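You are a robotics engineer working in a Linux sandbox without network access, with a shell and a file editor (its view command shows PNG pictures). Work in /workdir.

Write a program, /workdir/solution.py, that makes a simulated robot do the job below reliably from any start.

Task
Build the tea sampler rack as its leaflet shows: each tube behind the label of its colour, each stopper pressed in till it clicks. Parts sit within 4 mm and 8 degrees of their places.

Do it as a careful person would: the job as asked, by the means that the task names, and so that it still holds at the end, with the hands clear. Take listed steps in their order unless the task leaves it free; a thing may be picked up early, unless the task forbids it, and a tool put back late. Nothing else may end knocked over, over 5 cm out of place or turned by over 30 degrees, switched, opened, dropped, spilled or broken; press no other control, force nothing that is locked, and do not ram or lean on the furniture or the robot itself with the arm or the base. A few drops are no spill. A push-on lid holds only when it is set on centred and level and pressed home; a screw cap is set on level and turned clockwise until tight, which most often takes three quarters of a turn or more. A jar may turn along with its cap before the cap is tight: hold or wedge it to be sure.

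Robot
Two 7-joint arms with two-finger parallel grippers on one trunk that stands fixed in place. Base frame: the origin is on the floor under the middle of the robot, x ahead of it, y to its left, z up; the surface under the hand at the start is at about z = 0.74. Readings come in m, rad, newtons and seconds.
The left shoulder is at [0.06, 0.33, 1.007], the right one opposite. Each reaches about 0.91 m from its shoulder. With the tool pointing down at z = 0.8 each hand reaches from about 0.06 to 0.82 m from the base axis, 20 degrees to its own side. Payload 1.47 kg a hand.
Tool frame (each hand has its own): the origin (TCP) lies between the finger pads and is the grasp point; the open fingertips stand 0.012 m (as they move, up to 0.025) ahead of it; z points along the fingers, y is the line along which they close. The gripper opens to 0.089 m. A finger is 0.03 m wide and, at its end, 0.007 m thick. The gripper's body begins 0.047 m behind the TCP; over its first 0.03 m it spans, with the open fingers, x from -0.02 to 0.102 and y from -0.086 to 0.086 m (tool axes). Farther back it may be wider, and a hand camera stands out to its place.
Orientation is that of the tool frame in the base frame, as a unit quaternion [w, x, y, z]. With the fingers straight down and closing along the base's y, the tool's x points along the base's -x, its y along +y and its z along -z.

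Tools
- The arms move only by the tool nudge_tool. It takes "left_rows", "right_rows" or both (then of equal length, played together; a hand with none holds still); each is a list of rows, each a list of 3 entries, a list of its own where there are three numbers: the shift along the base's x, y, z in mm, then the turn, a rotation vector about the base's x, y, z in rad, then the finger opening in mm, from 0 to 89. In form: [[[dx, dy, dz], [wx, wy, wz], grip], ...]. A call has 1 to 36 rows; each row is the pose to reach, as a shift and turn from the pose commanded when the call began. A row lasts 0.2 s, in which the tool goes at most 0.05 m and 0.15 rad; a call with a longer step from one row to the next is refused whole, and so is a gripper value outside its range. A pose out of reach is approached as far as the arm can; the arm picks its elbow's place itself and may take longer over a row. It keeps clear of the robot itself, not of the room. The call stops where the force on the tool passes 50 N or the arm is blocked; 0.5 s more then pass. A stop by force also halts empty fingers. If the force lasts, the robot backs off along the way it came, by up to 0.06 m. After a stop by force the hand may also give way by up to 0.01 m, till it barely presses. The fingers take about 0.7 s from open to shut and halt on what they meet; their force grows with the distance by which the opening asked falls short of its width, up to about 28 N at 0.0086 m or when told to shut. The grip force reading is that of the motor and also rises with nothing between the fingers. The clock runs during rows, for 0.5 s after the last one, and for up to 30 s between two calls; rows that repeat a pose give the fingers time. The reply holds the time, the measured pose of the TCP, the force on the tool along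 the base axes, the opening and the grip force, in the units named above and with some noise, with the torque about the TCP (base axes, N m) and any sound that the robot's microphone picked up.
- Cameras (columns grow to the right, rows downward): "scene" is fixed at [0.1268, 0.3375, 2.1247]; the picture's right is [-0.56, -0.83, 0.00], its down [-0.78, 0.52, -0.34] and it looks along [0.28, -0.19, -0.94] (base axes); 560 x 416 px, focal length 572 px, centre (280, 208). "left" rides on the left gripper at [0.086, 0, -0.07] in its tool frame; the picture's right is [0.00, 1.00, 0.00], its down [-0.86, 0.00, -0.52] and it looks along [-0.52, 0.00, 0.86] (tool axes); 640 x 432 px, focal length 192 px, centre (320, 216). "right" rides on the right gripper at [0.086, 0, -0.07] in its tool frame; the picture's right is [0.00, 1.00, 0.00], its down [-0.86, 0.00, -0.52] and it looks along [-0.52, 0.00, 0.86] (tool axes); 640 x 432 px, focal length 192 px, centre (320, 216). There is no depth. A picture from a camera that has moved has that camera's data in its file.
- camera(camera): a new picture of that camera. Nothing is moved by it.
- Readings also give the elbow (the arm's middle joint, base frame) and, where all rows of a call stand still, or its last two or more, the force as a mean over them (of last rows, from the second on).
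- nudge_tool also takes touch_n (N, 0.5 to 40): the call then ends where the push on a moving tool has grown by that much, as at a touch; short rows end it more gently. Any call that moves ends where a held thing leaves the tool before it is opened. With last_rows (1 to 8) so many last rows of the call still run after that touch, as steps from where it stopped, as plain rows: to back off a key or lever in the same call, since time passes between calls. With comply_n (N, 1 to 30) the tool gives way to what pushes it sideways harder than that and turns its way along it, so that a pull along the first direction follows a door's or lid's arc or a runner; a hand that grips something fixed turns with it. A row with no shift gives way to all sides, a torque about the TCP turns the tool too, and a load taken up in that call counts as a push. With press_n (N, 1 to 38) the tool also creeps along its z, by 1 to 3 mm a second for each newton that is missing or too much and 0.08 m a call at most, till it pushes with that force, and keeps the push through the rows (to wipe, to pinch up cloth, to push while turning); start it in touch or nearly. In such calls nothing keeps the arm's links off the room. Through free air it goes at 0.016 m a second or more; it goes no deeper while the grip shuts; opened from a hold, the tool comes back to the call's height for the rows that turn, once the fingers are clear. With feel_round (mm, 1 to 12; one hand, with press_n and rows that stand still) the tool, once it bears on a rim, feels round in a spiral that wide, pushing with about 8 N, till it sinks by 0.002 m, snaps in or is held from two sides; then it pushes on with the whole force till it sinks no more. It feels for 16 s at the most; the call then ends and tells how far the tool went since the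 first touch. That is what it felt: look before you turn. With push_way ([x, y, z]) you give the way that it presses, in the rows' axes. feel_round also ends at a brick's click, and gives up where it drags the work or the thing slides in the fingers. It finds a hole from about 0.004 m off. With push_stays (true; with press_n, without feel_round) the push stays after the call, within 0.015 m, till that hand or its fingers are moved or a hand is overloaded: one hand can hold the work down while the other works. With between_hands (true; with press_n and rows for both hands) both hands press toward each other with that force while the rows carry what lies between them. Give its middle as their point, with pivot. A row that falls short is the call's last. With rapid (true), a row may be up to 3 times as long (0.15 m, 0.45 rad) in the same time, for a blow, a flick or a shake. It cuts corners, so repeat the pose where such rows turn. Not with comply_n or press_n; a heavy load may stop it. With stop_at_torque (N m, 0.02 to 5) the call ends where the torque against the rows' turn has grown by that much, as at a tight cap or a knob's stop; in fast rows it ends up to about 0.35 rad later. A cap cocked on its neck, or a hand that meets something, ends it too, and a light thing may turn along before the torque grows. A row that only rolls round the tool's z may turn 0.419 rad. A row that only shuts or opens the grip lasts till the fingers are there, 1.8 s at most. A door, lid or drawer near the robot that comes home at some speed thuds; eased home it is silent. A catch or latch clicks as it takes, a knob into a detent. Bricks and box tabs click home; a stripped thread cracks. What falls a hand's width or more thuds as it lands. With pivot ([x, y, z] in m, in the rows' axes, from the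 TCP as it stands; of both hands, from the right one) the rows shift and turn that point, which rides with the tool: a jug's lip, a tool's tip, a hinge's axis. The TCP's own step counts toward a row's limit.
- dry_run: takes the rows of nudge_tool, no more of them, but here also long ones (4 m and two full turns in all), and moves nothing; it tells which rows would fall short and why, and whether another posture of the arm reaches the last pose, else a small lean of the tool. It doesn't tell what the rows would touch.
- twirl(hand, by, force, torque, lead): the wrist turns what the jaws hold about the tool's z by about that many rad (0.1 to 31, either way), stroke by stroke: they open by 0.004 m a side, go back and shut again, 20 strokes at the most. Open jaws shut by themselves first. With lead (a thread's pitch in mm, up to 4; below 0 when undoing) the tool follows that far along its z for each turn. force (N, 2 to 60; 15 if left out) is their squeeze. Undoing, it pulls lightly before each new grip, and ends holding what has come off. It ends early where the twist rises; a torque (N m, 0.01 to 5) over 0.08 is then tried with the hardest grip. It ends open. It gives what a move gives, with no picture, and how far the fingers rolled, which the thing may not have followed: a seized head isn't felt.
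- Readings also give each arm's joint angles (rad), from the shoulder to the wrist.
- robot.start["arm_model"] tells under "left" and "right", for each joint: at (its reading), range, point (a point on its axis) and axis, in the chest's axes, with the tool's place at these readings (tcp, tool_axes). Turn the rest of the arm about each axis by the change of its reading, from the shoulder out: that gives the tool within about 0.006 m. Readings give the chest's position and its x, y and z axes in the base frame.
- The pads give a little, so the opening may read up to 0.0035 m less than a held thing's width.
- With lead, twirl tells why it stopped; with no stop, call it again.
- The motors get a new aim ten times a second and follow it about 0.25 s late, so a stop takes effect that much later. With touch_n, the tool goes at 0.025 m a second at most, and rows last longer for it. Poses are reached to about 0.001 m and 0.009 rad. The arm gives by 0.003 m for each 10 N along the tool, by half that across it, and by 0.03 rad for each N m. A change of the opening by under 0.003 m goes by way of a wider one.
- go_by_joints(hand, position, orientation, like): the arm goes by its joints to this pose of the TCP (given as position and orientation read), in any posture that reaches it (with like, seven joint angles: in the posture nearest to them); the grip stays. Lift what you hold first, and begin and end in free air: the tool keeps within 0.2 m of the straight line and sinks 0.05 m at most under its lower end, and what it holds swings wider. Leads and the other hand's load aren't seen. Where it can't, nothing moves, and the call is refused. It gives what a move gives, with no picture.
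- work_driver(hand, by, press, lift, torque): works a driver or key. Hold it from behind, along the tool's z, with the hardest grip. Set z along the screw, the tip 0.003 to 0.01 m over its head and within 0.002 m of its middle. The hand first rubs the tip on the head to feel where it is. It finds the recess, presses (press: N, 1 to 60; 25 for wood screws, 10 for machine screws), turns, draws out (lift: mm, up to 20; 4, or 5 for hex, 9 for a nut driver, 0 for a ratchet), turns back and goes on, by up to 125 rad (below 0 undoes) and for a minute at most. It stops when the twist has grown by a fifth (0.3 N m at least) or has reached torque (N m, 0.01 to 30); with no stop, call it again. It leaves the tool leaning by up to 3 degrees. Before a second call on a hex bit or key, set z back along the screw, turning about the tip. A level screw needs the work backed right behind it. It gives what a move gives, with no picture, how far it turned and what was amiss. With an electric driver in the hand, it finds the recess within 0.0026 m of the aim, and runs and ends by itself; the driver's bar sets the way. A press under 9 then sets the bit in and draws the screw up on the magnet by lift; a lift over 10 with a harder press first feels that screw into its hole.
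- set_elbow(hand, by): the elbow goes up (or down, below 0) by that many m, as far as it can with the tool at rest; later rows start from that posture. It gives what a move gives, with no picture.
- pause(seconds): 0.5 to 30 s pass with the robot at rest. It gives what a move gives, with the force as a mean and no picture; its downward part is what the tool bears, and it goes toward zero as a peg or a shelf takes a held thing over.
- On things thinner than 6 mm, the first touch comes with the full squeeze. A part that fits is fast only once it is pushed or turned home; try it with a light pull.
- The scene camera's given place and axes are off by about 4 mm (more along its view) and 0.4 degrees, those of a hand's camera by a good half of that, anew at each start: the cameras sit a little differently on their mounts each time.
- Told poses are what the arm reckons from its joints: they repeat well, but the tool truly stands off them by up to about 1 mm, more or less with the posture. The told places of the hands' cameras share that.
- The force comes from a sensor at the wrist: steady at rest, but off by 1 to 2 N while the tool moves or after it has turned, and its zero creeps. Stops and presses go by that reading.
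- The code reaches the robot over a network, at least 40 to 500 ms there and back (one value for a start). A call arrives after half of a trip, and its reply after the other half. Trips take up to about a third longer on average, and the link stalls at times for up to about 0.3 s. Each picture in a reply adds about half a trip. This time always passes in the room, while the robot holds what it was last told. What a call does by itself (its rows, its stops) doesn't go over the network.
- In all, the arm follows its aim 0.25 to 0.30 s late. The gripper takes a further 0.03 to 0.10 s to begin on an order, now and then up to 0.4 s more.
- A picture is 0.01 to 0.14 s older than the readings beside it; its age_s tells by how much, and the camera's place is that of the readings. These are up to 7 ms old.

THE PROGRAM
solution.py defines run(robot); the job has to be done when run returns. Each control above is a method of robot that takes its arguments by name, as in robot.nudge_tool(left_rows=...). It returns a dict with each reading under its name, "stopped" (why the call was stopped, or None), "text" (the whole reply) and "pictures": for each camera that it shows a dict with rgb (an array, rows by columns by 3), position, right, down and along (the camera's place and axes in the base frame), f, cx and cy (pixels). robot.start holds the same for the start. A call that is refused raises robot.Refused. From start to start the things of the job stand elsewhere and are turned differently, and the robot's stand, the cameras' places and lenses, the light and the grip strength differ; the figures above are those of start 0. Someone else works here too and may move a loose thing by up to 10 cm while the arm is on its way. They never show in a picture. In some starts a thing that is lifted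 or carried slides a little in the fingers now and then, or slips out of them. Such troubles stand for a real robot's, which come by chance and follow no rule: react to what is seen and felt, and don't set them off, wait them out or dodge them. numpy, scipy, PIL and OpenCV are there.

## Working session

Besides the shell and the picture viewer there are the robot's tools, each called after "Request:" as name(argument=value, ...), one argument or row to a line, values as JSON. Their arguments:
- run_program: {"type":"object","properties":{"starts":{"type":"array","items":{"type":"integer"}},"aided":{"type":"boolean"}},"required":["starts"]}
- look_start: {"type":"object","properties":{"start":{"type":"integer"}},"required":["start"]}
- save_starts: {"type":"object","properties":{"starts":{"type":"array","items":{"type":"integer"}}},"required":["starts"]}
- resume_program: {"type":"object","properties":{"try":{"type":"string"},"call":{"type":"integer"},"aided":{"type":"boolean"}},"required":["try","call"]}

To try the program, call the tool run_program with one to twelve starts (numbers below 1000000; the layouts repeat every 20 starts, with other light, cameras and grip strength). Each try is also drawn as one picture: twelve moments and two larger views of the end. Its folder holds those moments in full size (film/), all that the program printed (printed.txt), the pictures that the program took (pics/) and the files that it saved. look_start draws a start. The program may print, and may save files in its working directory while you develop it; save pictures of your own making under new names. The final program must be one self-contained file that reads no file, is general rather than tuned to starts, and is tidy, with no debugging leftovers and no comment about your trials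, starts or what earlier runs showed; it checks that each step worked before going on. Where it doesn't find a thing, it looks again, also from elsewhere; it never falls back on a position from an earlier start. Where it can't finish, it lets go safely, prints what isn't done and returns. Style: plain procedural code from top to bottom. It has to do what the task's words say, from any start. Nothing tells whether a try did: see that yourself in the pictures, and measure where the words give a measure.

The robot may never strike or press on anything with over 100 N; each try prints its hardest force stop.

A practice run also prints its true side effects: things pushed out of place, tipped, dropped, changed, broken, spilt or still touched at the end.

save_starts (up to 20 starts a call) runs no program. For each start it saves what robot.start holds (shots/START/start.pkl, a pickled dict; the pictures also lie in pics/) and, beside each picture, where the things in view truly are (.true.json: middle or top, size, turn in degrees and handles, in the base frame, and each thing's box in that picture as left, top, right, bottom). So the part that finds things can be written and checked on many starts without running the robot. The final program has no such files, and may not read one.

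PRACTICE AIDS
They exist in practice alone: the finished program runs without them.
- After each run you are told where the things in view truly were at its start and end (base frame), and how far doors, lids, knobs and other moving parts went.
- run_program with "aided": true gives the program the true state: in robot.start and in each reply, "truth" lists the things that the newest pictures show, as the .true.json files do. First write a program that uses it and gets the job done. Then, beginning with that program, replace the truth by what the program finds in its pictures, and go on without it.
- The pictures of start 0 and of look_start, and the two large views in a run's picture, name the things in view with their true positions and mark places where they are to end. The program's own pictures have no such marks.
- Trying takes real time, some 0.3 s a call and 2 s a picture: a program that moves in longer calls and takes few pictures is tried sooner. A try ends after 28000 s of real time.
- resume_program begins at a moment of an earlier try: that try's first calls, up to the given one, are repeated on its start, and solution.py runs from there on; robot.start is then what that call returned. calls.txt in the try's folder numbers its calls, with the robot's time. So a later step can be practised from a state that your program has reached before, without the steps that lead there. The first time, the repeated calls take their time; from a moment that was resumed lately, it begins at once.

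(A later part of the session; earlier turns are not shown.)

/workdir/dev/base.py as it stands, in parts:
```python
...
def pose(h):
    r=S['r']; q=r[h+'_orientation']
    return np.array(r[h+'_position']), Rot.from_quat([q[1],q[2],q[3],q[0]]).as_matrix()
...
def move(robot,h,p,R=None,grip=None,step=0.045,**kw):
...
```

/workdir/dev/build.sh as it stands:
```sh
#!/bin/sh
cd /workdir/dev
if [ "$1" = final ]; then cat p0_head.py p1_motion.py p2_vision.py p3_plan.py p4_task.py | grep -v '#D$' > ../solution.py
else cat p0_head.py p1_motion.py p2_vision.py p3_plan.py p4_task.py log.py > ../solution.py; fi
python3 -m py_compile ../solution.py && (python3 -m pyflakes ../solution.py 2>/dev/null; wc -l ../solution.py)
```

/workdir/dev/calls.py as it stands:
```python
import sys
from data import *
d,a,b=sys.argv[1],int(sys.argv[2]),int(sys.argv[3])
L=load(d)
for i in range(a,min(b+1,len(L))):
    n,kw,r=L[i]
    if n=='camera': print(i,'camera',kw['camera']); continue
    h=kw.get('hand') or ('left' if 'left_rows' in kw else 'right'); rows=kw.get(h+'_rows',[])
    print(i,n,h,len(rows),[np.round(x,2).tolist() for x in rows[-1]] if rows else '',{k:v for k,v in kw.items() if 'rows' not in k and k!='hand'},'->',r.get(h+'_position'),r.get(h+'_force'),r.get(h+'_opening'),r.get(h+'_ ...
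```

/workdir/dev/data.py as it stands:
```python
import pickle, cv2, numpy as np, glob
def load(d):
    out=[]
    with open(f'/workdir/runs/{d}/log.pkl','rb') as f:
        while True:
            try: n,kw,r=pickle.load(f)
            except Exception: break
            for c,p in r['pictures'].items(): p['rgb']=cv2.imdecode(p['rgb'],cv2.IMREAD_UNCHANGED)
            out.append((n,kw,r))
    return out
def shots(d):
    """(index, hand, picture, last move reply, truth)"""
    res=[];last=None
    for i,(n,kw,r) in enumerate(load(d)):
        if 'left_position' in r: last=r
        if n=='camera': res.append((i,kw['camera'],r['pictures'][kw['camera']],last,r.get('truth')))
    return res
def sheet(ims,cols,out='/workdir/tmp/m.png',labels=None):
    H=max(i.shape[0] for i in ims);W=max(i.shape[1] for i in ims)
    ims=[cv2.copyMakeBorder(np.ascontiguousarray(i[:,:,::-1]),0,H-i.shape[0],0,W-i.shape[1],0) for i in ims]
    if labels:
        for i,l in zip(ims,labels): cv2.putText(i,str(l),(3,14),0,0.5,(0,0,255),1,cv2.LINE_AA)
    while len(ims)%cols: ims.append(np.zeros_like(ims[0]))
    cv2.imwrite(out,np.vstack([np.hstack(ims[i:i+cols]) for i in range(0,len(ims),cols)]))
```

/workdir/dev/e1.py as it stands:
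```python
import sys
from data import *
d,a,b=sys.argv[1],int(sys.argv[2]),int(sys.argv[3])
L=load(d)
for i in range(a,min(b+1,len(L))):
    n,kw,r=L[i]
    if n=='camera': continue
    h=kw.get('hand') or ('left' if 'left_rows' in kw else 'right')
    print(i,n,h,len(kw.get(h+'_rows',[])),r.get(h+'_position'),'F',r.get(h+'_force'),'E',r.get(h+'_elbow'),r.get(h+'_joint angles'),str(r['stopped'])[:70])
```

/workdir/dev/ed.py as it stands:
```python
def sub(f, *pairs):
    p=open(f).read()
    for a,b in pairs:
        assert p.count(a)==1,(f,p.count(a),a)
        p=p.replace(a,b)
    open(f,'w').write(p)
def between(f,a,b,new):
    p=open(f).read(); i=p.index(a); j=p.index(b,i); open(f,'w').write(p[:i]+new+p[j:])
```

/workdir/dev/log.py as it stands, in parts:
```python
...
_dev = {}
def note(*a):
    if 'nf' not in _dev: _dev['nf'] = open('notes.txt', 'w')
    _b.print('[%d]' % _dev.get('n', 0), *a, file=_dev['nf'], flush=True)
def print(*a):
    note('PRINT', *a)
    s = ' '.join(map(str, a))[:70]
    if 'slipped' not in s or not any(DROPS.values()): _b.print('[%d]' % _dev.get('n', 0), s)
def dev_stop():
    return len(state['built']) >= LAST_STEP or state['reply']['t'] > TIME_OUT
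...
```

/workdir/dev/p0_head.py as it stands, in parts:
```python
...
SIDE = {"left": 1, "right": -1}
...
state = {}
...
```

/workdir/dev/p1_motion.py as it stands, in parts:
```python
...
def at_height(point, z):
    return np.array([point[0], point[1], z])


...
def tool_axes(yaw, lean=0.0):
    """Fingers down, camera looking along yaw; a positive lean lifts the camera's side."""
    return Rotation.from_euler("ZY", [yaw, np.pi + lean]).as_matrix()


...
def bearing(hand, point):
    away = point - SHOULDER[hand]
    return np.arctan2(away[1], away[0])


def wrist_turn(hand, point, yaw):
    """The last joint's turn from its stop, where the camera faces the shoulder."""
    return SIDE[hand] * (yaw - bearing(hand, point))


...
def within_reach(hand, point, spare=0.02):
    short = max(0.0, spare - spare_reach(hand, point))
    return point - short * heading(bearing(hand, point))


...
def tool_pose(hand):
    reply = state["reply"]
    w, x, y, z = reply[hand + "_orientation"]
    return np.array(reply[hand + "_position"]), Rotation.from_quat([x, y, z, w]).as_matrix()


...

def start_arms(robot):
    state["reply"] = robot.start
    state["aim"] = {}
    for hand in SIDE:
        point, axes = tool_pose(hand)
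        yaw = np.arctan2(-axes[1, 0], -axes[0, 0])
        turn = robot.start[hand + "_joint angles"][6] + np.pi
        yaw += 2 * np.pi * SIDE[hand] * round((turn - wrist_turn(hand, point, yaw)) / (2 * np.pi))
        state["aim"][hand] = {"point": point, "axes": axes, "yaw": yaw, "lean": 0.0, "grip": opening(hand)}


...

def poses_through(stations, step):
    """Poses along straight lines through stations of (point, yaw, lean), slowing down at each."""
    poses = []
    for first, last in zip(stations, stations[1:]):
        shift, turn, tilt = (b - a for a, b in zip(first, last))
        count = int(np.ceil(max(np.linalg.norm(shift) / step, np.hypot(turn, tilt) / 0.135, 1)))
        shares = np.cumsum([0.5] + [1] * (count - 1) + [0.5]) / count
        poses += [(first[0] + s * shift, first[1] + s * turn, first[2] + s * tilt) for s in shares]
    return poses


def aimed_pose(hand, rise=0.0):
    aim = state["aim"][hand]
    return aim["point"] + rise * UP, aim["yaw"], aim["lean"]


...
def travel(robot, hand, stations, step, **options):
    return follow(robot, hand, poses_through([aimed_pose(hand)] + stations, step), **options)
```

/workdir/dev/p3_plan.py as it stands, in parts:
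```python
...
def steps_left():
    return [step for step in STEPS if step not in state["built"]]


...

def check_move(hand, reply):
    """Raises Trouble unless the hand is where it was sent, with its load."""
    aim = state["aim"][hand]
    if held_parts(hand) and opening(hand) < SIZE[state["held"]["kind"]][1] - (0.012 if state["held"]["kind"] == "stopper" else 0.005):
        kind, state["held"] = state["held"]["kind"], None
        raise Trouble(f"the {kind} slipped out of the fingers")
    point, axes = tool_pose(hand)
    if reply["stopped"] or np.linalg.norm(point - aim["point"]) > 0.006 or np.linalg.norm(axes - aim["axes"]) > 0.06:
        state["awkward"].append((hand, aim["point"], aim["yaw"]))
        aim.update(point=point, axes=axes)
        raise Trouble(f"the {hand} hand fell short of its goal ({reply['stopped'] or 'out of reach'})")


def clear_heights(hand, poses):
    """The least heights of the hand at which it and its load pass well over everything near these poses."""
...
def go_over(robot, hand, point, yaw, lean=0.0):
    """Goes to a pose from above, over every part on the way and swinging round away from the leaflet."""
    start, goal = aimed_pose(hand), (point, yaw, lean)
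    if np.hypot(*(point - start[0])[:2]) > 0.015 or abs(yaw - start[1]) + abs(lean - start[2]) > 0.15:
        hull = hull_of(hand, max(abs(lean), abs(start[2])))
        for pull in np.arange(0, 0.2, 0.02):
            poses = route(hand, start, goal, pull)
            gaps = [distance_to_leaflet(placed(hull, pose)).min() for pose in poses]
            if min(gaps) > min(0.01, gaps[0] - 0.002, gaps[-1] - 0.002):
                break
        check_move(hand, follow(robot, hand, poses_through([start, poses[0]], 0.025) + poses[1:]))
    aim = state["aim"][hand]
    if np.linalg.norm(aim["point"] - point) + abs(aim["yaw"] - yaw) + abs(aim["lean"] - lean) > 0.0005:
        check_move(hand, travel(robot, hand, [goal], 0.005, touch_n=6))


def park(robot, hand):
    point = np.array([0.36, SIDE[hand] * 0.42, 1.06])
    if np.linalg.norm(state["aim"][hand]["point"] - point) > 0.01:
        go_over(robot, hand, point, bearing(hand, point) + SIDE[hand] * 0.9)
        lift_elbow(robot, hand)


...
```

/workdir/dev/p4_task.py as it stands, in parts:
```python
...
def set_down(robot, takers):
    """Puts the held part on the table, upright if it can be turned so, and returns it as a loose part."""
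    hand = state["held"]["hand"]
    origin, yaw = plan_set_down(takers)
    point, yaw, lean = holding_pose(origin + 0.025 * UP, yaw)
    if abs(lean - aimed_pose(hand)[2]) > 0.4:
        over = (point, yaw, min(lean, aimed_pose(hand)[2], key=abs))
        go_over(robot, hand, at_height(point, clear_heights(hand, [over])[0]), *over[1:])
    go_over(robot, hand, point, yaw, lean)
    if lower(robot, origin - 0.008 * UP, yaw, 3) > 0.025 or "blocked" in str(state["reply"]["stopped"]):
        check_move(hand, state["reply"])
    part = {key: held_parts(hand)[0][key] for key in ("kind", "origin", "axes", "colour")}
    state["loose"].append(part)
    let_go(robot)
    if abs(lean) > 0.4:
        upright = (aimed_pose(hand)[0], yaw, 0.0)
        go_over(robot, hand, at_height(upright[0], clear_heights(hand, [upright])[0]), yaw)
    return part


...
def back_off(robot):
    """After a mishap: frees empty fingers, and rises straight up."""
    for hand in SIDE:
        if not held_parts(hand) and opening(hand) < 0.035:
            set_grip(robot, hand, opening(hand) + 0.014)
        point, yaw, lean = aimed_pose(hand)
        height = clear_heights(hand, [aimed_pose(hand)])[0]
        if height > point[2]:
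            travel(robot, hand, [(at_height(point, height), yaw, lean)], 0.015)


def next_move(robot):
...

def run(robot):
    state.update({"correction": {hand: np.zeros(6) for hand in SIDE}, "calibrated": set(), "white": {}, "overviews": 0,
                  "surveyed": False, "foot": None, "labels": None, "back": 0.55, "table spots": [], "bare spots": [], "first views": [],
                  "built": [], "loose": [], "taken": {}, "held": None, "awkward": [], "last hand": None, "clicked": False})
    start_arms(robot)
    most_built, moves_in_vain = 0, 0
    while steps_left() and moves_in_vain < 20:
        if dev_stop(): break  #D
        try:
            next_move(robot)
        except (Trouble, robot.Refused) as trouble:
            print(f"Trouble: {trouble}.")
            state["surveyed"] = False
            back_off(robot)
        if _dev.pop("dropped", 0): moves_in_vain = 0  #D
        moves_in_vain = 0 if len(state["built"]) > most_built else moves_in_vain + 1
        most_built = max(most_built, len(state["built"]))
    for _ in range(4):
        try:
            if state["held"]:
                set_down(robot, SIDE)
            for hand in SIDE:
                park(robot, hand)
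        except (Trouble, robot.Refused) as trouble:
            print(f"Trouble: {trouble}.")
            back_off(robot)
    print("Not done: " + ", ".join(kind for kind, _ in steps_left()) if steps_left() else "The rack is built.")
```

View /workdir/tmp/m.png

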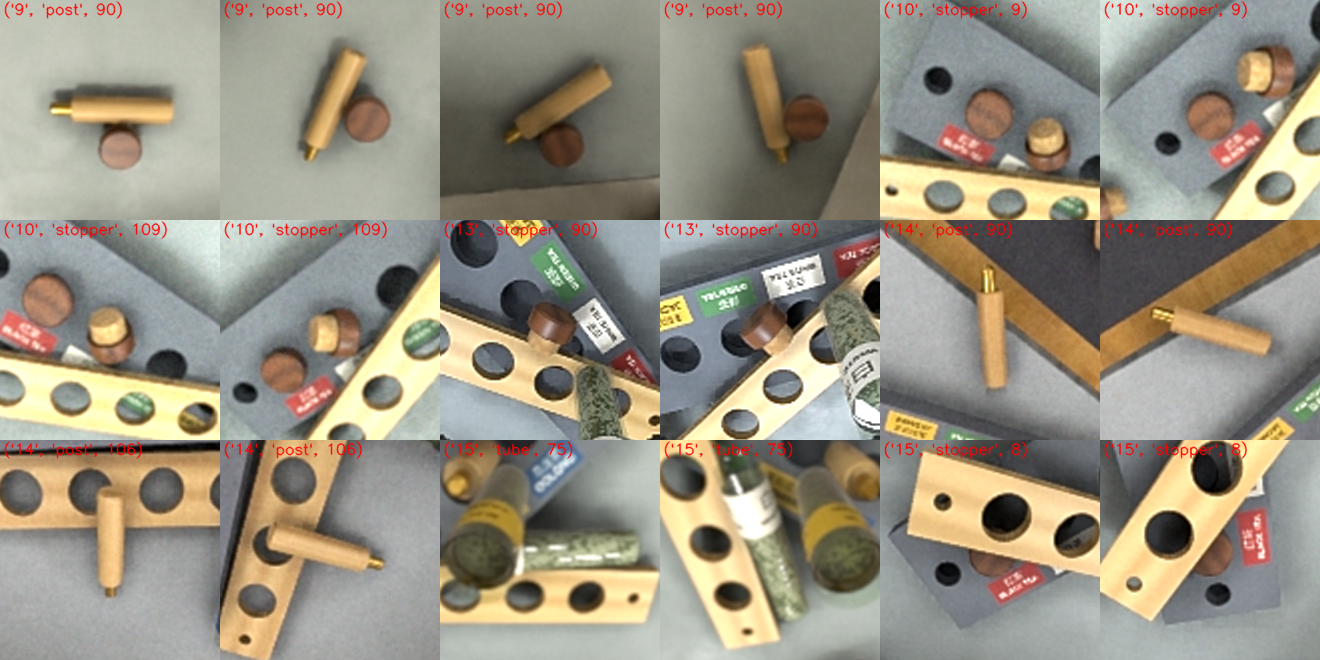

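```bash
cd /workdir/dev; sed -i 's/^DROPS = .*/DROPS = {"post": 2, "rail": 1, "tube": 0, "stopper": 0}/; s/^LAST_STEP = .*/LAST_STEP = 3/; s/^TIME_OUT = .*/TIME_OUT = 1000/' log.py; ./build.sh
cat > nn.sh <<'E'
#!/bin/sh
# short notes of a run
grep -v 'stray?\|^\S* calibrated\|^\S* rack \|^\S* seated\|^\S* opening\|TRUTH seat\|^\S* lower\|force on the tool changed by as much as was asked;$\|^\S* votes\|^\S* block' /workdir/runs/$1/notes.txt | grep -v '^\S*    t=.*heard=None stopped=stopped in row [0-9]* ([a-z]* hand): the force' | sed -e "s/\['red', 'cream', 'green', 'yellow', 'blue'\]//" -e "s/('[a-z]*', '[a-z]*', \[[^]]*\], [0-9.]*, '')[, ]*//g" -e 's/ \[[-0-9., ]*\]$//' | cut -c1-${2:-130}
E
chmod +x nn.sh
```

```text
1591 ../solution.py
```

Request:
run_program(
  starts=[0,2,8,13,18],
  aided=true,
)

```text
start 0: the program ran to its end; ended at 927 s after 307 calls; force stops 0; side effects: none; picture: runs/013_start0/film.png
truly, at the start (base frame, m): slate rack foot middle [0.411, 0.01, 0.751], turned 65.0 degrees; rack post middle [0.35, -0.17, 0.779], turned -60.0 degrees; rack post middle [0.424, -0.317, 0.779], turned -94.0 degrees; rack rail middle [0.568, -0.015, 0.745], turned -102.0 degrees; red sample tube middle [0.511, 0.231, 0.803], turned -115.0 degrees; cream sample tube middle [0.473, 0.281, 0.803], turned -115.0 degrees; green sample tube middle [0.537, 0.285, 0.803], turned -115.0 degrees; yellow sample tube middle [0.498, 0.336, 0.803], turned -115.0 degrees; blue sample tube middle [0.562, 0.34, 0.803], turned -115.0 degrees; tube stopper middle [0.524, -0.195, 0.752], turned -99.0 degrees; tube stopper middle [0.435, -0.274, 0.752], turned -54.0 degrees; tube stopper middle [0.628, -0.283, 0.752], turned -85.0 degrees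; tube stopper middle [0.454, -0.208, 0.752], turned -98.0 degrees; tube stopper middle [0.603, -0.347, 0.752], turned -106.0 degrees; filling block middle [0.511, 0.297, 0.754], turned -115.0 degrees; leaflet middle [0.779, 0.234, 0.873], turned -94.0 degrees
truly, at the end (base frame, m): slate rack foot middle [0.411, 0.01, 0.751], turned 65.0 degrees; rack post middle [0.361, -0.097, 0.787], turned -55.0 degrees; rack post middle [0.173, -0.101, 0.054], turned 83.0 degrees; rack rail middle [0.568, -0.015, 0.745], turned -102.0 degrees; red sample tube middle [0.511, 0.231, 0.803], turned -115.0 degrees; cream sample tube middle [0.473, 0.281, 0.803], turned -115.0 degrees; green sample tube middle [0.537, 0.285, 0.803], turned -115.0 degrees; yellow sample tube middle [0.498, 0.336, 0.803], turned -115.0 degrees; blue sample tube middle [0.562, 0.34, 0.803], turned -115.0 degrees; tube stopper middle [0.524, -0.195, 0.752], turned -99.0 degrees; tube stopper middle [0.435, -0.274, 0.752], turned -54.0 degrees; tube stopper middle [0.628, -0.283, 0.752], turned -85.0 degrees; tube stopper middle [0.454, -0.208, 0.752], turned -98.0 degrees; tube stopper middle [0.603, -0.347, 0.752], turned -106.0 degrees; filling block middle [0.511, 0.297, 0.754], turned -115.0 degrees
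[84] Trouble: no loose post is to be seen.
[110] Trouble: there is no post where one seemed to be.
[134] Trouble: there is no post where one seemed to be.
[157] Trouble: there is no post where one seemed to be.
[178] Trouble: there is no post where one seemed to be.
[202] Trouble: there is no post where one seemed to be.
[225] Trouble: there is no post where one seemed to be.
[247] Trouble: there is no post where one seemed to be.
[264] Trouble: no loose post is to be seen.
[286] Trouble: there is no post where one seemed to be.
[305] Not done: post, rail, tube, tube, tube, tube, tube, stopper, stopper, 
built 1, t=927, real 1300 s

start 2: the program ran to its end; ended at 528 s after 224 calls; force stops 0; side effects: none; picture: runs/013_start2/film.png
truly, at the start (base frame, m): slate rack foot middle [0.352, -0.031, 0.751], turned 128.0 degrees; rack post middle [0.388, -0.216, 0.779], turned -82.0 degrees; rack post middle [0.307, -0.33, 0.779], turned -117.0 degrees; rack rail middle [0.532, -0.119, 0.745], turned -92.0 degrees; red sample tube middle [0.453, 0.224, 0.803], turned -78.0 degrees; cream sample tube middle [0.392, 0.242, 0.803], turned -78.0 degrees; green sample tube middle [0.441, 0.283, 0.803], turned -78.0 degrees; yellow sample tube middle [0.38, 0.3, 0.803], turned -78.0 degrees; blue sample tube middle [0.428, 0.341, 0.803], turned -78.0 degrees; tube stopper middle [0.367, -0.266, 0.752], turned -78.0 degrees; tube stopper middle [0.446, -0.227, 0.752], turned -105.0 degrees; tube stopper middle [0.413, -0.44, 0.752], turned 156.0 degrees; tube stopper middle [0.439, -0.313, 0.752], turned -115.0 degrees; tube stopper middle [0.478, -0.401, 0.752], turned -54.0 degrees; filling block middle [0.413, 0.277, 0.754], turned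 -78.0 degrees; leaflet middle [0.709, 0.203, 0.873], turned -94.0 degrees
truly, at the end (base frame, m): slate rack foot middle [0.352, -0.031, 0.751], turned 128.0 degrees; rack post middle [0.28, 0.063, 0.787], turned 102.0 degrees; rack post middle [0.424, -0.124, 0.787], turned -80.0 degrees; rack rail middle [0.353, -0.03, 0.817], turned -52.0 degrees; red sample tube middle [0.453, 0.224, 0.803], turned -78.0 degrees; cream sample tube middle [0.392, 0.242, 0.803], turned -78.0 degrees; green sample tube middle [0.441, 0.283, 0.803], turned -78.0 degrees; yellow sample tube middle [0.38, 0.3, 0.803], turned -78.0 degrees; blue sample tube middle [0.428, 0.341, 0.803], turned -78.0 degrees; tube stopper middle [0.367, -0.266, 0.752], turned -78.0 degrees; tube stopper middle [0.449, -0.231, 0.752], turned -105.0 degrees; tube stopper middle [0.413, -0.44, 0.752], turned 156.0 degrees; tube stopper middle [0.439, -0.313, 0.752], turned -115.0 degrees; tube stopper middle [0.478, -0.401, 0.752], turned -54.0 degrees; filling block middle [0.413, 0.277, 0.754], turned -78.0 degrees; leaflet middle [0.681, -0.27, 0.873], turned 90.0 degrees
[221] Not done: tube, tube, tube, tube, tube, stopper, stopper, stopper, sto
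built 3, t=528, real 662 s

start 8: the program crashed; ended at 290 s after 122 calls; force stops 0; side effects: none; picture: runs/013_start8/film.png
truly, at the start (base frame, m): slate rack foot middle [0.454, -0.099, 0.751], turned -104.0 degrees; rack post middle [0.342, -0.321, 0.779], turned -93.0 degrees; rack post middle [0.451, -0.304, 0.779], turned -113.0 degrees; rack rail middle [0.28, -0.16, 0.745], turned 92.0 degrees; red sample tube middle [0.39, 0.135, 0.803], turned -113.0 degrees; cream sample tube middle [0.35, 0.185, 0.803], turned -113.0 degrees; green sample tube middle [0.414, 0.191, 0.803], turned -113.0 degrees; yellow sample tube middle [0.374, 0.24, 0.803], turned -113.0 degrees; blue sample tube middle [0.437, 0.246, 0.803], turned -113.0 degrees; tube stopper middle [0.404, -0.283, 0.752], turned 49.0 degrees; tube stopper middle [0.29, -0.34, 0.752], turned -117.0 degrees; tube stopper middle [0.359, -0.376, 0.752], turned -97.0 degrees; tube stopper middle [0.412, -0.4, 0.752], turned -83.0 degrees; tube stopper middle [0.516, -0.321, 0.752], turned -94.0 degrees; filling block middle [0.388, 0.201, 0.754], turned -113.0 degrees; leaflet middle [0.681, -0.32, 0.873], turned 90.0 degrees
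truly, at the end (base frame, m): slate rack foot middle [0.454, -0.099, 0.751], turned -104.0 degrees; rack post middle [0.342, -0.321, 0.779], turned -93.0 degrees; rack post middle [0.36, -0.04, 0.779], turned -139.0 degrees; rack rail middle [0.28, -0.16, 0.745], turned 92.0 degrees; yellow sample tube middle [0.374, 0.24, 0.803], turned -113.0 degrees; blue sample tube middle [0.437, 0.246, 0.803], turned -113.0 degrees; tube stopper middle [0.404, -0.283, 0.752], turned 49.0 degrees; tube stopper middle [0.29, -0.34, 0.752], turned -117.0 degrees; tube stopper middle [0.359, -0.376, 0.752], turned -97.0 degrees; tube stopper middle [0.412, -0.4, 0.752], turned -83.0 degrees; tube stopper middle [0.516, -0.321, 0.752], turned -94.0 degrees; filling block middle [0.388, 0.201, 0.754], turned -113.0 degrees; leaflet middle [0.71, 0.169, 0.873], turned -94.0 degrees; leaflet middle [0.681, -0.32, 0.873], turned 90.0 degrees
 of its goal (out of reach).
built 0, t=290, real 389 s
Traceback (most recent call last):
  File "solution.py", line 1495, in run
    next_move(robot)
    ~~~~~~~~~^^^^^^^
  File "solution.py", line 1478, in next_move
    retrieve(robot, strays[0])
    ~~~~~~~~^^^^^^^^^^^^^^^^^^
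  File "solution.py", line 1413, in retrieve
    inspect(robot, part)
    ~~~~~~~^^^^^^^^^^^^^
  File "solution.py", line 1357, in inspect
    park(robot, OTHER[hand])
    ~~~~^^^^^^^^^^^^^^^^^^^^
  File "solution.py", line 872, in park
    go_over(robot, hand, point, bearing(hand, point) + SIDE[hand] * 0.9)
    ~~~~~~~^^^^^^^^^^^^^^^^^^^^^^^^^^^^^^^^^^^^^^^^^^^^^^^^^^^^^^^^^^^^^
  File "solution.py", line 863, in go_over
    check_move(hand, follow(robot, hand, poses_through([start, poses[0]], 0.025) + poses[1:]))
    ~~~~~~~~~~^^^^^^^^^^^^^^^^^^^^^^^^^^^^^^^^^^^^^^^^^^^^^^^^^^^^^^^^^^^^^^^^^^^^^^^^^^^^^^^^
  File "solution.py", line 823, in check_move
    raise Trouble(f"the {hand} hand fell short of its goal ({reply['stopped'] or 'out of reach'})")
<run_path>.Trouble: the left hand fell short of its goal (out of reach)

During handling of the above exception, another exception occurred:

Traceback (most recent call last):
  File "solution.py", line 1589, in run
    _run(_Logged(robot))
    ~~~~^^^^^^^^^^^^^^^^
  File "solution.py", line 1499, in run
    back_off(robot)
    ~~~~~~~~^^^^^^^
  File "solution.py", line 1460, in back_off
    set_grip(robot, hand, opening(hand) + 0.014)
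    ~~~~~~~~^^^^^^^^^^^^^^^^^^^^^^^^^^^^^^^^^^^^
  File "solution.py", line 878, in set_grip
    send(robot, hand, [aimed_pose(hand)])
    ~~~~^^^^^^^^^^^^^^^^^^^^^^^^^^^^^^^^^
  File "solution.py", line 135, in send
    reply = state["reply"] = robot.nudge_tool(**{hand + "_rows": rows}, **options)
                             ~~~~~~~~~~~~~~~~^^^^^^^^^^^^^^^^^^^^^^^^^^^^^^^^^^^^^
  File "solution.py", line 1571, in call
    r = self._maybe_drop(name, fn, kw); _dev['n'] += 1
  File "solution.py", line 1567, in _maybe_drop
    return fn(**kw)
Refused: row 1 steps farther than a row can; nothing moved

start 13: the program ran to its end; ended at 554 s after 220 calls; force stops 0; side effects: none; picture: runs/013_start13/film.png
truly, at the start (base frame, m): slate rack foot middle [0.374, -0.024, 0.751], turned -126.0 degrees; rack post middle [0.317, -0.235, 0.779], turned -116.0 degrees; rack post middle [0.416, -0.301, 0.779], turned -82.0 degrees; rack rail middle [0.546, -0.052, 0.745], turned -94.0 degrees; red sample tube middle [0.544, 0.197, 0.803], turned -73.0 degrees; cream sample tube middle [0.481, 0.209, 0.803], turned -73.0 degrees; green sample tube middle [0.526, 0.255, 0.803], turned -73.0 degrees; yellow sample tube middle [0.464, 0.267, 0.803], turned -73.0 degrees; blue sample tube middle [0.508, 0.312, 0.803], turned -73.0 degrees; tube stopper middle [0.37, -0.271, 0.752], turned 63.0 degrees; tube stopper middle [0.424, -0.236, 0.752], turned -75.0 degrees; tube stopper middle [0.367, -0.348, 0.752], turned -106.0 degrees; tube stopper middle [0.472, -0.21, 0.752], turned -93.0 degrees; tube stopper middle [0.539, -0.28, 0.752], turned -59.0 degrees; filling block middle [0.499, 0.246, 0.754], turned -73.0 degrees; leaflet middle [0.731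, -0.22, 0.873], turned 90.0 degrees
truly, at the end (base frame, m): slate rack foot middle [0.374, -0.024, 0.751], turned -126.0 degrees; rack post middle [0.304, -0.12, 0.787], turned -111.0 degrees; rack post middle [0.443, 0.071, 0.787], turned -28.0 degrees; rack rail middle [0.375, -0.025, 0.817], turned -126.0 degrees; red sample tube middle [0.544, 0.197, 0.803], turned -73.0 degrees; cream sample tube middle [0.481, 0.209, 0.803], turned -73.0 degrees; green sample tube middle [0.526, 0.255, 0.803], turned -73.0 degrees; yellow sample tube middle [0.464, 0.267, 0.803], turned -73.0 degrees; blue sample tube middle [0.508, 0.312, 0.803], turned -73.0 degrees; tube stopper middle [0.37, -0.271, 0.752], turned 63.0 degrees; tube stopper middle [0.424, -0.236, 0.752], turned -75.0 degrees; tube stopper middle [0.367, -0.348, 0.752], turned -106.0 degrees; tube stopper middle [0.472, -0.21, 0.752], turned -93.0 degrees; tube stopper middle [0.539, -0.28, 0.752], turned -59.0 degrees; filling block middle [0.499, 0.246, 0.754], turned -73.0 degrees; leaflet middle [0.726, 0.301, 0.873], turned -84.0 degrees
[126] Trouble: the right hand fell short of its goal (stopped in row 17 (rig
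[217] Not done: tube, tube, tube, tube, tube, stopper, stopper, stopper, sto
built 3, t=554, real 731 s

start 18: the program ran to its end; ended at 765 s after 297 calls; force stops 0; side effects: none; picture: runs/013_start18/film.png
truly, at the start (base frame, m): slate rack foot middle [0.495, -0.048, 0.751], turned -134.0 degrees; rack post middle [0.451, -0.212, 0.779], turned -62.0 degrees; rack post middle [0.496, -0.268, 0.779], turned -126.0 degrees; rack rail middle [0.68, -0.026, 0.745], turned -89.0 degrees; red sample tube middle [0.687, 0.164, 0.803], turned -98.0 degrees; cream sample tube middle [0.636, 0.201, 0.803], turned -98.0 degrees; green sample tube middle [0.695, 0.223, 0.803], turned -98.0 degrees; yellow sample tube middle [0.644, 0.26, 0.803], turned -98.0 degrees; blue sample tube middle [0.704, 0.282, 0.803], turned -98.0 degrees; tube stopper middle [0.613, -0.207, 0.752], turned -82.0 degrees; tube stopper middle [0.673, -0.19, 0.752], turned 86.0 degrees; tube stopper middle [0.454, -0.357, 0.752], turned -1.0 degrees; tube stopper middle [0.69, -0.279, 0.752], turned -68.0 degrees; tube stopper middle [0.573, -0.259, 0.752], turned -53.0 degrees; filling block middle [0.668, 0.227, 0.754], turned -98.0 degrees
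truly, at the end (base frame, m): slate rack foot middle [0.495, -0.048, 0.751], turned -134.0 degrees; rack post middle [0.412, -0.132, 0.787], turned -100.0 degrees; rack post middle [0.577, 0.036, 0.787], turned -65.0 degrees; rack rail middle [0.494, -0.048, 0.817], turned -134.0 degrees; red sample tube middle [0.687, 0.164, 0.803], turned -98.0 degrees; cream sample tube middle [0.636, 0.201, 0.803], turned -98.0 degrees; green sample tube middle [0.695, 0.223, 0.803], turned -98.0 degrees; yellow sample tube middle [0.644, 0.26, 0.803], turned -98.0 degrees; blue sample tube middle [0.704, 0.282, 0.803], turned -98.0 degrees; tube stopper middle [0.613, -0.207, 0.752], turned -82.0 degrees; tube stopper middle [0.673, -0.19, 0.752], turned 86.0 degrees; tube stopper middle [0.454, -0.357, 0.752], turned -1.0 degrees; tube stopper middle [0.69, -0.279, 0.752], turned -68.0 degrees; tube stopper middle [0.573, -0.259, 0.752], turned -53.0 degrees
[117] Trouble: the right hand fell short of its goal (stopped in row 14 (rig
[152] Trouble: the left hand fell short of its goal (out of reach).
[294] Not done: tube, tube, tube, tube, tube, stopper, stopper, stopper, sto
built 3, t=765, real 1015 s
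```

```bash
cd /workdir/dev; ./nn.sh 013_start8 | tail -32; echo; ./nn.sh 013_start0 | sed -n '1,32p'
```

```text
[11] survey 
[25] == post (-0.1185, 0.0) t=53
[28] post  [-1.4 -0.3] agree 0.98 of 95 score 1.00
[28] pick post right turn 1.11 lean 0.00 cost 0.09
[30] post  [ 0.4 -0.4] agree 0.89 of 101 score 1.00
[32] DEV DROP post None row 17 of 25
[33]    t=74.5 heard=None stopped=DEV DROP
[33] PRINT Trouble: the post slipped out of the fingers.
[44] survey  [('post', None, [0.47, -0.096], 0.98, 'S')]
[51] TRUTH [('ck post', [0.473, -0.056, 0.77], 90)]
[54] stray score 0.96
[54] pick post right turn 2.25 lean -0.45 cost 3.95
[56] stray score 1.00
[58] set down post [0.349 0.02  0.786] turn 2.98 lean 1.12 cost 1.41
[62] TRUTH held post [-1.8 -1.   0.7] tilt 0 thought 0
[74] TRUTH [('ck post', [0.359, 0.04, 0.779], 0)]
[74] == post (-0.1185, 0.0) t=176
[77] post  [0.5 0.2] agree 1.00 of 95 score 1.00
[77] pick post left turn 1.44 lean 0.00 cost 0.13
[79] post  [0.5 0.4] agree 0.90 of 99 score 0.95
[81] DEV DROP post None row 8 of 12
[82]    t=197.4 heard=None stopped=DEV DROP
[82] PRINT Trouble: the post slipped out of the fingers.
[94] survey  [('post', None, [0.4, 0.033], 0.99, 'S')]
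[102] TRUTH [('ck post', [0.433, 0.022, 0.766], 60)]
[106] stray score 0.99
[106] pick post left turn 3.50 lean -0.00 cost 2.77
[108] stray score 1.00
[110] set down post [ 0.352 -0.026  0.795] turn 2.98 lean 1.06 cost 1.42
[114] TRUTH held post [-1.7 -0.   0.2] tilt 0 thought 0
[119] PRINT Trouble: the left hand fell short of its goal (out of reach).

[11] survey 
[24] == post (-0.1185, 0.0) t=59
[27] post  [-3.2 -1.3] agree 1.00 of 95 score 0.98
[27] pick post right turn 1.61 lean 0.00 cost 0.03
[29] post  [ 0.  -0.2] agree 0.93 of 101 score 1.00
[31] DEV DROP post None row 1 of 19
[32]    t=78.7 heard=None stopped=DEV DROP
[32] PRINT Trouble: the post slipped out of the fingers.
[43] survey  [('post', None, [0.423, -0.319], 0.99, 'S')]
[50] TRUTH [('ck post', [0.422, -0.317, 0.779], 0)]
[50] == post (-0.1185, 0.0) t=131
[53] post  [ 0.9 -0.6] agree 1.00 of 95 score 1.00
[53] pick post right turn 1.57 lean 0.00 cost 0.02
[55] post  [-0.  -0.3] agree 0.91 of 101 score 1.00
[57] DEV DROP post None row 16 of 19
[58]    t=157.7 heard=None stopped=DEV DROP
[58] PRINT Trouble: the post slipped out of the fingers.
[68] survey 
[68] == post (-0.1185, 0.0) t=177
[72] post  [ 0.1 -0.6] agree 1.00 of 95 score 1.00
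[72] pick post right turn 1.55 lean 0.00 cost 0.04
[74] post  [0.6 0. ] agree 0.96 of 101 score 0.97
[79] TRUTH held post [ 1.1  0.2 -0. ] tilt 0 thought 0
[79] place post right turn 1.61 cost 0.06
[84] == post (0.1185, 0.0) t=224
[84] PRINT Trouble: no loose post is to be seen.
[101] survey  [('post', None, [0.498, 0.322], 0.47, 'S')]
[110] TRUTH [('ck post', [0.173, -0.101, 0.054], 90), ('le tube', [0.473, 0.281, 0.803], 0), ('g block', [0.511, 0.297, 0.754], 0)
[110] PRINT Trouble: there is no post where one seemed to be.
[128] survey  [('post', None, [0.508, 0.349], 0.5, 'S')]
[134] TRUTH [('ck post', [0.173, -0.101, 0.054], 90), ('le tube', [0.498, 0.336, 0.803], 0)]
[134] PRINT Trouble: there is no post where one seemed to be.
```

```bash
cd /workdir/dev; python3 e1.py 013_start8 108 122 | cut -c1-210; python3 calls.py 013_start8 115 122 | cut -c1-200; for s in 13 18; do echo "== $s"; ./nn.sh 013_start$s 170 | grep -B5 -A3 "fell short" ; done
```

```text
109 nudge_tool left 1 [0.4392, 0.0197, 0.7881] F [-0.1, -0.1, 0.0] E [0.2, 0.267, 1.262] [0.291, 0.374, 0.398, 2.161, -0.241, 0.644, 0.534] None
110 nudge_tool left 4 [0.4393, 0.0194, 0.8287] F [-0.1, -0.5, -0.2] E [0.178, 0.275, 1.2751] [0.267, 0.284, 0.431, 2.143, -0.176, 0.742, 0.489] None
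111 nudge_tool left 10 [0.3516, -0.0263, 0.8296] F [-0.1, 0.8, 0.0] E [0.1509, 0.272, 1.2849] [0.291, 0.209, 0.6, 2.26, -0.187, 0.712, -0.021] None
112 nudge_tool left 11 [0.3517, -0.025, 0.8556] F [0.9, 0.0, 0.5] E [0.3219, 0.403, 1.128] [-0.461, 1.103, 1.328, 2.829, 0.272, -1.098, -1.211] None
113 nudge_tool left 9 [0.3521, -0.0264, 0.8199] F [0.2, 0.3, -0.1] E [0.338, 0.3922, 1.094] [-0.389, 1.201, 1.173, 2.787, 0.138, -1.154, -1.227] None
115 nudge_tool left 15 [0.352, -0.026, 0.7967] F [0.5, -0.3, 0.8] E [0.345, 0.389, 1.0689] [-0.363, 1.276, 1.091, 2.758, 0.059, -1.18, -1.253] stopped in row 13 (left hand): the force on the tool changed by as 
116 nudge_tool left 1 [0.352, -0.026, 0.7966] F [0.1, -0.2, 0.1] E [0.345, 0.389, 1.0689] [-0.363, 1.276, 1.091, 2.758, 0.059, -1.18, -1.253] None
117 nudge_tool left 5 [0.3519, -0.0257, 0.8639] F [0.0, 0.0, -0.2] E [0.3161, 0.404, 1.14] [-0.476, 1.065, 1.36, 2.834, 0.297, -1.077, -1.187] None
118 nudge_tool left 13 [0.3515, -0.0265, 0.9148] F [-0.9, 0.5, -0.6] E [0.2849, 0.2419, 1.1811] [0.161, 0.888, 1.299, 1.557, 2.271, -1.368, -2.642] None
119 nudge_tool left 17 [0.3548, 0.1885, 0.9838] F [-1.1, 1.1, -0.4] E [0.2872, 0.4508, 1.157] [-0.679, 1.108, 1.993, 2.107, 2.178, -1.648, -3.063] None
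115 nudge_tool left 15 [[-0.12, 0.35, -33.0], [0.0, 0.0, 0.0], 0.0] {'touch_n': 3} -> [0.352, -0.026, 0.7967] [0.5, -0.3, 0.8] 0.0156  [('t', '280.6'), ("left joints allow a turn about the tool's z of
116 nudge_tool left 1 [[0.0, 0.0, 0.0], [0.0, 0.0, 0.0], 30.0] {} -> [0.352, -0.026, 0.7966] [0.1, -0.2, 0.1] 0.0296  [('t', '281.6'), ("left joints allow a turn about the tool's z of", '[4.363, -5.06
117 nudge_tool left 5 [[0.0, 0.0, 68.0], [0.0, 0.0, 0.0], 30.0] {} -> [0.3519, -0.0257, 0.8639] [0.0, 0.0, -0.2] 0.0296  [('t', '283.2'), ("left joints allow a turn about the tool's z of", '[2.967, -5
118 nudge_tool left 13 [[0.0, 0.0, 49.97], [0.92, 0.53, -0.0], 30.0] {} -> [0.3515, -0.0265, 0.9148] [-0.9, 0.5, -0.6] 0.0296  [('t', '286.9'), ("left joints allow a turn about the tool's z of", '[0.5
119 nudge_tool left 17 [[8.3, 445.52, 145.33], [-0.0, 0.0, -0.9], 30.0] {} -> [0.3548, 0.1885, 0.9838] [-1.1, 1.1, -0.4] 0.0296  [('t', '289.6'), ('left hand out of reach, approached as far as the a',
== 13
[117] TRUTH held post [ 1.3 -0.1  0.2] tilt 0 thought 1
[117] place post right turn 1.60 cost 0.06
[122] == rail (0.0, 0.0) t=310
[125] rail  [1.3 0.5] agree 1.00 of 250 
[125] pick rail right turn 2.17 lean 0.00 cost 3.09
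[126] PRINT Trouble: the right hand fell short of its goal (stopped in row 17 (right hand): the force on the tool changed by as much as was asked; the commanded pose now 
[143] survey  [('rail', None, [0.596, -0.11], 0.94, 'S')]
[149] TRUTH [('ck rail', [0.596, -0.109, 0.745], 0)]
[149] == rail (0.0, 0.0) t=379
== 18
[100] TRUTH [('ck post', [0.591, -0.092, 0.748], 90)]
[100] brush right [0.87 0.5  0.  ] [ 0.568 -0.072  0.78 ] yaw -2.62 lean 0.00 cost 1.47
[112] TRUTH [('ck post', [0.607, -0.083, 0.748], 90)]
[115] stray score 0.98
[115] pick post right turn 1.14 lean -0.00 cost 6.49
[117] PRINT Trouble: the right hand fell short of its goal (stopped in row 14 (right hand): the force on the tool changed by as much as was asked; the commanded pose now 
[128] survey  [('post', None, [0.576, -0.056], 0.92, 'S')]
[135] TRUTH [('ck post', [0.607, -0.083, 0.748], 90)]
[140] stray score 0.66
[140] pick post left turn 3.05 lean 0.60 cost 6.70
[142] stray score 0.42
[144] set down post [ 0.481 -0.256  0.77 ] turn 3.04 lean 0.60 cost 1.56
[147] TRUTH held post [ 0.7 -0.   0.6] tilt 90 thought 90
[152] PRINT Trouble: the left hand fell short of its goal (out of reach).
[162] survey  [('post', None, [0.46, -0.222], 1.0, 'S')]
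[168] TRUTH [('ck post', [0.48, -0.255, 0.748], 90)]
[171] stray score 0.94
```

```bash
cd /workdir/dev; python3 - <<'E'
from data import *
L=load('013_start8'); print(L[119][2]['text'][:700])
E
python3 - <<'E'
from ed import *
between('p1_motion.py','def start_arms(robot):','def poses_through','''def aim_at_reading(hand):
    """Takes the measured pose for the commanded one, with the yaw counted through full turns by the last joint."""
    point, axes = tool_pose(hand)
    yaw = np.arctan2(-axes[0, 1], axes[1, 1])
    turn = state["reply"][hand + "_joint angles"][6] + np.pi
    yaw += 2 * np.pi * SIDE[hand] * round((turn - wrist_turn(hand, point, yaw)) / (2 * np.pi))
    state["aim"][hand].update(point=point, axes=axes, yaw=yaw, lean=np.arcsin(axes[2, 0]))


def send(robot, hand, poses, **options):
    """One call through poses of (point, yaw, lean); keeps track of the commanded pose."""
    aim = state["aim"][hand]
    rows, frames = [], [aim["axes"]]
    for point, yaw, lean in poses:
        step = Rotation.from_matrix(tool_axes(yaw, lean) @ frames[-1].T).as_rotvec()
        frames.append(Rotation.from_rotvec(step * 0.145 / max(np.linalg.norm(step), 0.145)).as_matrix() @ frames[-1])
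        turn = Rotation.from_matrix(frames[-1] @ aim["axes"].T).as_rotvec()
        rows.append([(1000 * (point - aim["point"])).tolist(), turn.tolist(), float(1000 * aim["grip"])])
    reply = state["reply"] = robot.nudge_tool(**{hand + "_rows": rows}, **options)
    point, axes = tool_pose(hand)
    lag = [np.linalg.norm(point - pose[0]) + 0.1 * np.linalg.norm(axes - frame) for pose, frame in zip(poses, frames[1:])]
    last = int(np.argmin(lag)) if reply["stopped"] else len(poses) - 1
    goal, yaw, lean = poses[last]
    aim.update(point=goal, axes=frames[last + 1], yaw=yaw, lean=lean)
    if "row's line" in (reply["stopped"] or ""):
        aim["point"] = at_height(goal, point[2]) if np.hypot(*(point - goal)[:2]) < 0.003 else point
    elif reply["stopped"]:
        aim.update(point=point, axes=axes)
    return reply


''')
sub('p3_plan.py',
('''        aim.update(point=point, axes=axes)
        raise Trouble''','''        aim_at_reading(hand)
        raise Trouble'''),
('''def check_move(hand, reply):''','''def unbend_wrist(robot, hand):
    """Leaning may have bent the wrist backward, which rows do not undo: goes upright by the joints, high over the table."""
    if state["reply"][hand + "_joint angles"][5] < 0.2:
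        point, yaw, lean = aimed_pose(hand)
        travel(robot, hand, [(at_height(point, max(point[2], 0.96)), yaw, lean)], 0.02)
        point = within_reach(hand, at_height(point, 1.02), 0.05)
        turn = np.clip(wrist_turn(hand, point, yaw), 0.5, 5.5)
        x, y, z, w = Rotation.from_matrix(tool_axes(bearing(hand, point) + SIDE[hand] * turn)).as_quat()
        like = [-SIDE[hand] * bearing(hand, point), 0.1, 0.0, 1.9, 0.0, 1.3, turn - np.pi]
        state["reply"] = robot.go_by_joints(hand=hand, position=point.tolist(), orientation=[w, x, y, z], like=like)
        note("unbent", hand, point.round(3), state["reply"][hand + "_position"], state["reply"][hand + "_joint angles"], state["reply"]["text"][:150])  #D
        aim_at_reading(hand)


def check_move(hand, reply):'''),
('''    start, goal = aimed_pose(hand), (point, yaw, lean)
''','''    if lean < 0.3 and aimed_pose(hand)[2] > lean + 0.1:
        unbend_wrist(robot, hand)
    start, goal = aimed_pose(hand), (point, yaw, lean)
'''))
sub('p4_task.py',
('''            travel(robot, hand, [(at_height(point, height), yaw, lean)], 0.015)
''','''            travel(robot, hand, [(at_height(point, height), yaw, lean)], 0.015)
        unbend_wrist(robot, hand)
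'''),
('''    if abs(lean) > 0.4:
        upright = (aimed_pose(hand)[0], yaw, 0.0)
        go_over(robot, hand, at_height(upright[0], clear_heights(hand, [upright])[0]), yaw)
''','''    unbend_wrist(robot, hand)
    if abs(aimed_pose(hand)[2]) > 0.4:
        upright = (aimed_pose(hand)[0], yaw, 0.0)
        go_over(robot, hand, at_height(upright[0], clear_heights(hand, [upright])[0]), yaw)
'''))
between('p4_task.py','def run(robot):','''    print("Not done''','''def attempt(robot, move):
    """Makes a move, after backing off from a mishap in the one before; tells whether all went well."""
    try:
        if state["mishap"]:
            state.update(mishap=False, surveyed=False)
            back_off(robot)
        move(robot)
    except (Trouble, robot.Refused) as trouble:
        print(f"Trouble: {trouble}.")
        state["mishap"] = True
    return not state["mishap"]


def clear_hands(robot):
    if state["held"]:
        set_down(robot, SIDE)
    for hand in SIDE:
        park(robot, hand)


def run(robot):
    state.update({"reply": robot.start, "aim": {hand: {"grip": robot.start[hand + "_opening"]} for hand in SIDE},
                  "correction": {hand: np.zeros(6) for hand in SIDE}, "calibrated": set(), "white": {}, "overviews": 0,
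                  "surveyed": False, "mishap": False, "foot": None, "labels": None, "back": 0.55, "table spots": [],
                  "bare spots": [], "first views": [], "built": [], "loose": [], "taken": {}, "held": None,
                  "awkward": [], "last hand": None, "clicked": False})
    for hand in SIDE:
        aim_at_reading(hand)
    most_built, moves_in_vain = 0, 0
    while steps_left() and moves_in_vain < 24:
        if dev_stop(): break  #D
        attempt(robot, next_move)
        if _dev.pop("dropped", 0): moves_in_vain = 0  #D
        moves_in_vain = 0 if len(state["built"]) > most_built else moves_in_vain + 1
        most_built = max(most_built, len(state["built"]))
    for _ in range(5):
        if attempt(robot, clear_hands):
            break
''')
E
./build.sh; sed -n '/^def back_off/,/^def attempt/p' p4_task.py
```

```text
t: 289.6
left_position: [0.3548, 0.1885, 0.9838]
left_orientation: [0.003, 0.74, -0.673, 0.005]
left_force: [-1.1, 1.1, -0.4]
left_moment: [-0.16, -0.18, 0.08]
left_opening: 0.0296
left_grasp_force: 0.0
left_joint angles: [-0.679, 1.108, 1.993, 2.107, 2.178, -1.648, -3.063]
left_elbow: [0.2872, 0.4508, 1.157]
left hand out of reach, approached as far as the arm can: row 10 (row 10: joint 6, 7 at its end (1 is at the shoulder); short by 0.026 m and 0.052 rad)
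right_position: [0.3598, -0.4197, 1.0599]
right_orientation: [0.001, 0.561, 0.828, 0.0]
right_force: [-0.3, -0.1, -0.4]
right_moment: [0.02, -0.07, 0.0]
right_opening: 0.0435
right_grasp_force: 0.2
right_joint angles: [-1.358, -0.098, 0.
1622 ../solution.py
def back_off(robot):
    """After a mishap: frees empty fingers, and rises straight up."""
    for hand in SIDE:
        if not held_parts(hand) and opening(hand) < 0.035:
            set_grip(robot, hand, opening(hand) + 0.014)
        point, yaw, lean = aimed_pose(hand)
        height = clear_heights(hand, [aimed_pose(hand)])[0]
        if height > point[2]:
            travel(robot, hand, [(at_height(point, height), yaw, lean)], 0.015)
        unbend_wrist(robot, hand)


def next_move(robot):
    """Does the one thing that is due now."""
    strays = [part for part in state["loose"] if "stray" in part]
    if state["held"]:
        set_down(robot, SIDE)["stray"] = True
    elif not state["surveyed"]:
        survey(robot)
        for hand in sorted(set(SIDE) - state["calibrated"]):
            calibrate_on_foot(robot, hand)
        state["surveyed"] = True
    elif strays:
        retrieve(robot, strays[0])
    else:
        note("==", *steps_left()[0], "t=%.0f" % state["reply"]["t"])  #D
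        build_in(robot, *steps_left()[0])
        if not steps_left():
            check_rack(robot)


def attempt(robot, move):
```

```bash
cd /workdir/dev; sed -i 's/^DROPS = .*/DROPS = {"post": 0, "rail": 0, "tube": 2, "stopper": 2}/; s/^LAST_STEP = .*/LAST_STEP = 13/; s/^TIME_OUT = .*/TIME_OUT = 1300/; s/_dev\[.rng.\].random() < 0.8/_dev["rng"].random() < (0.8 if h["kind"] in ("post", "rail") else 0.45)/' log.py; ./build.sh
```

```text
1622 ../solution.py
```

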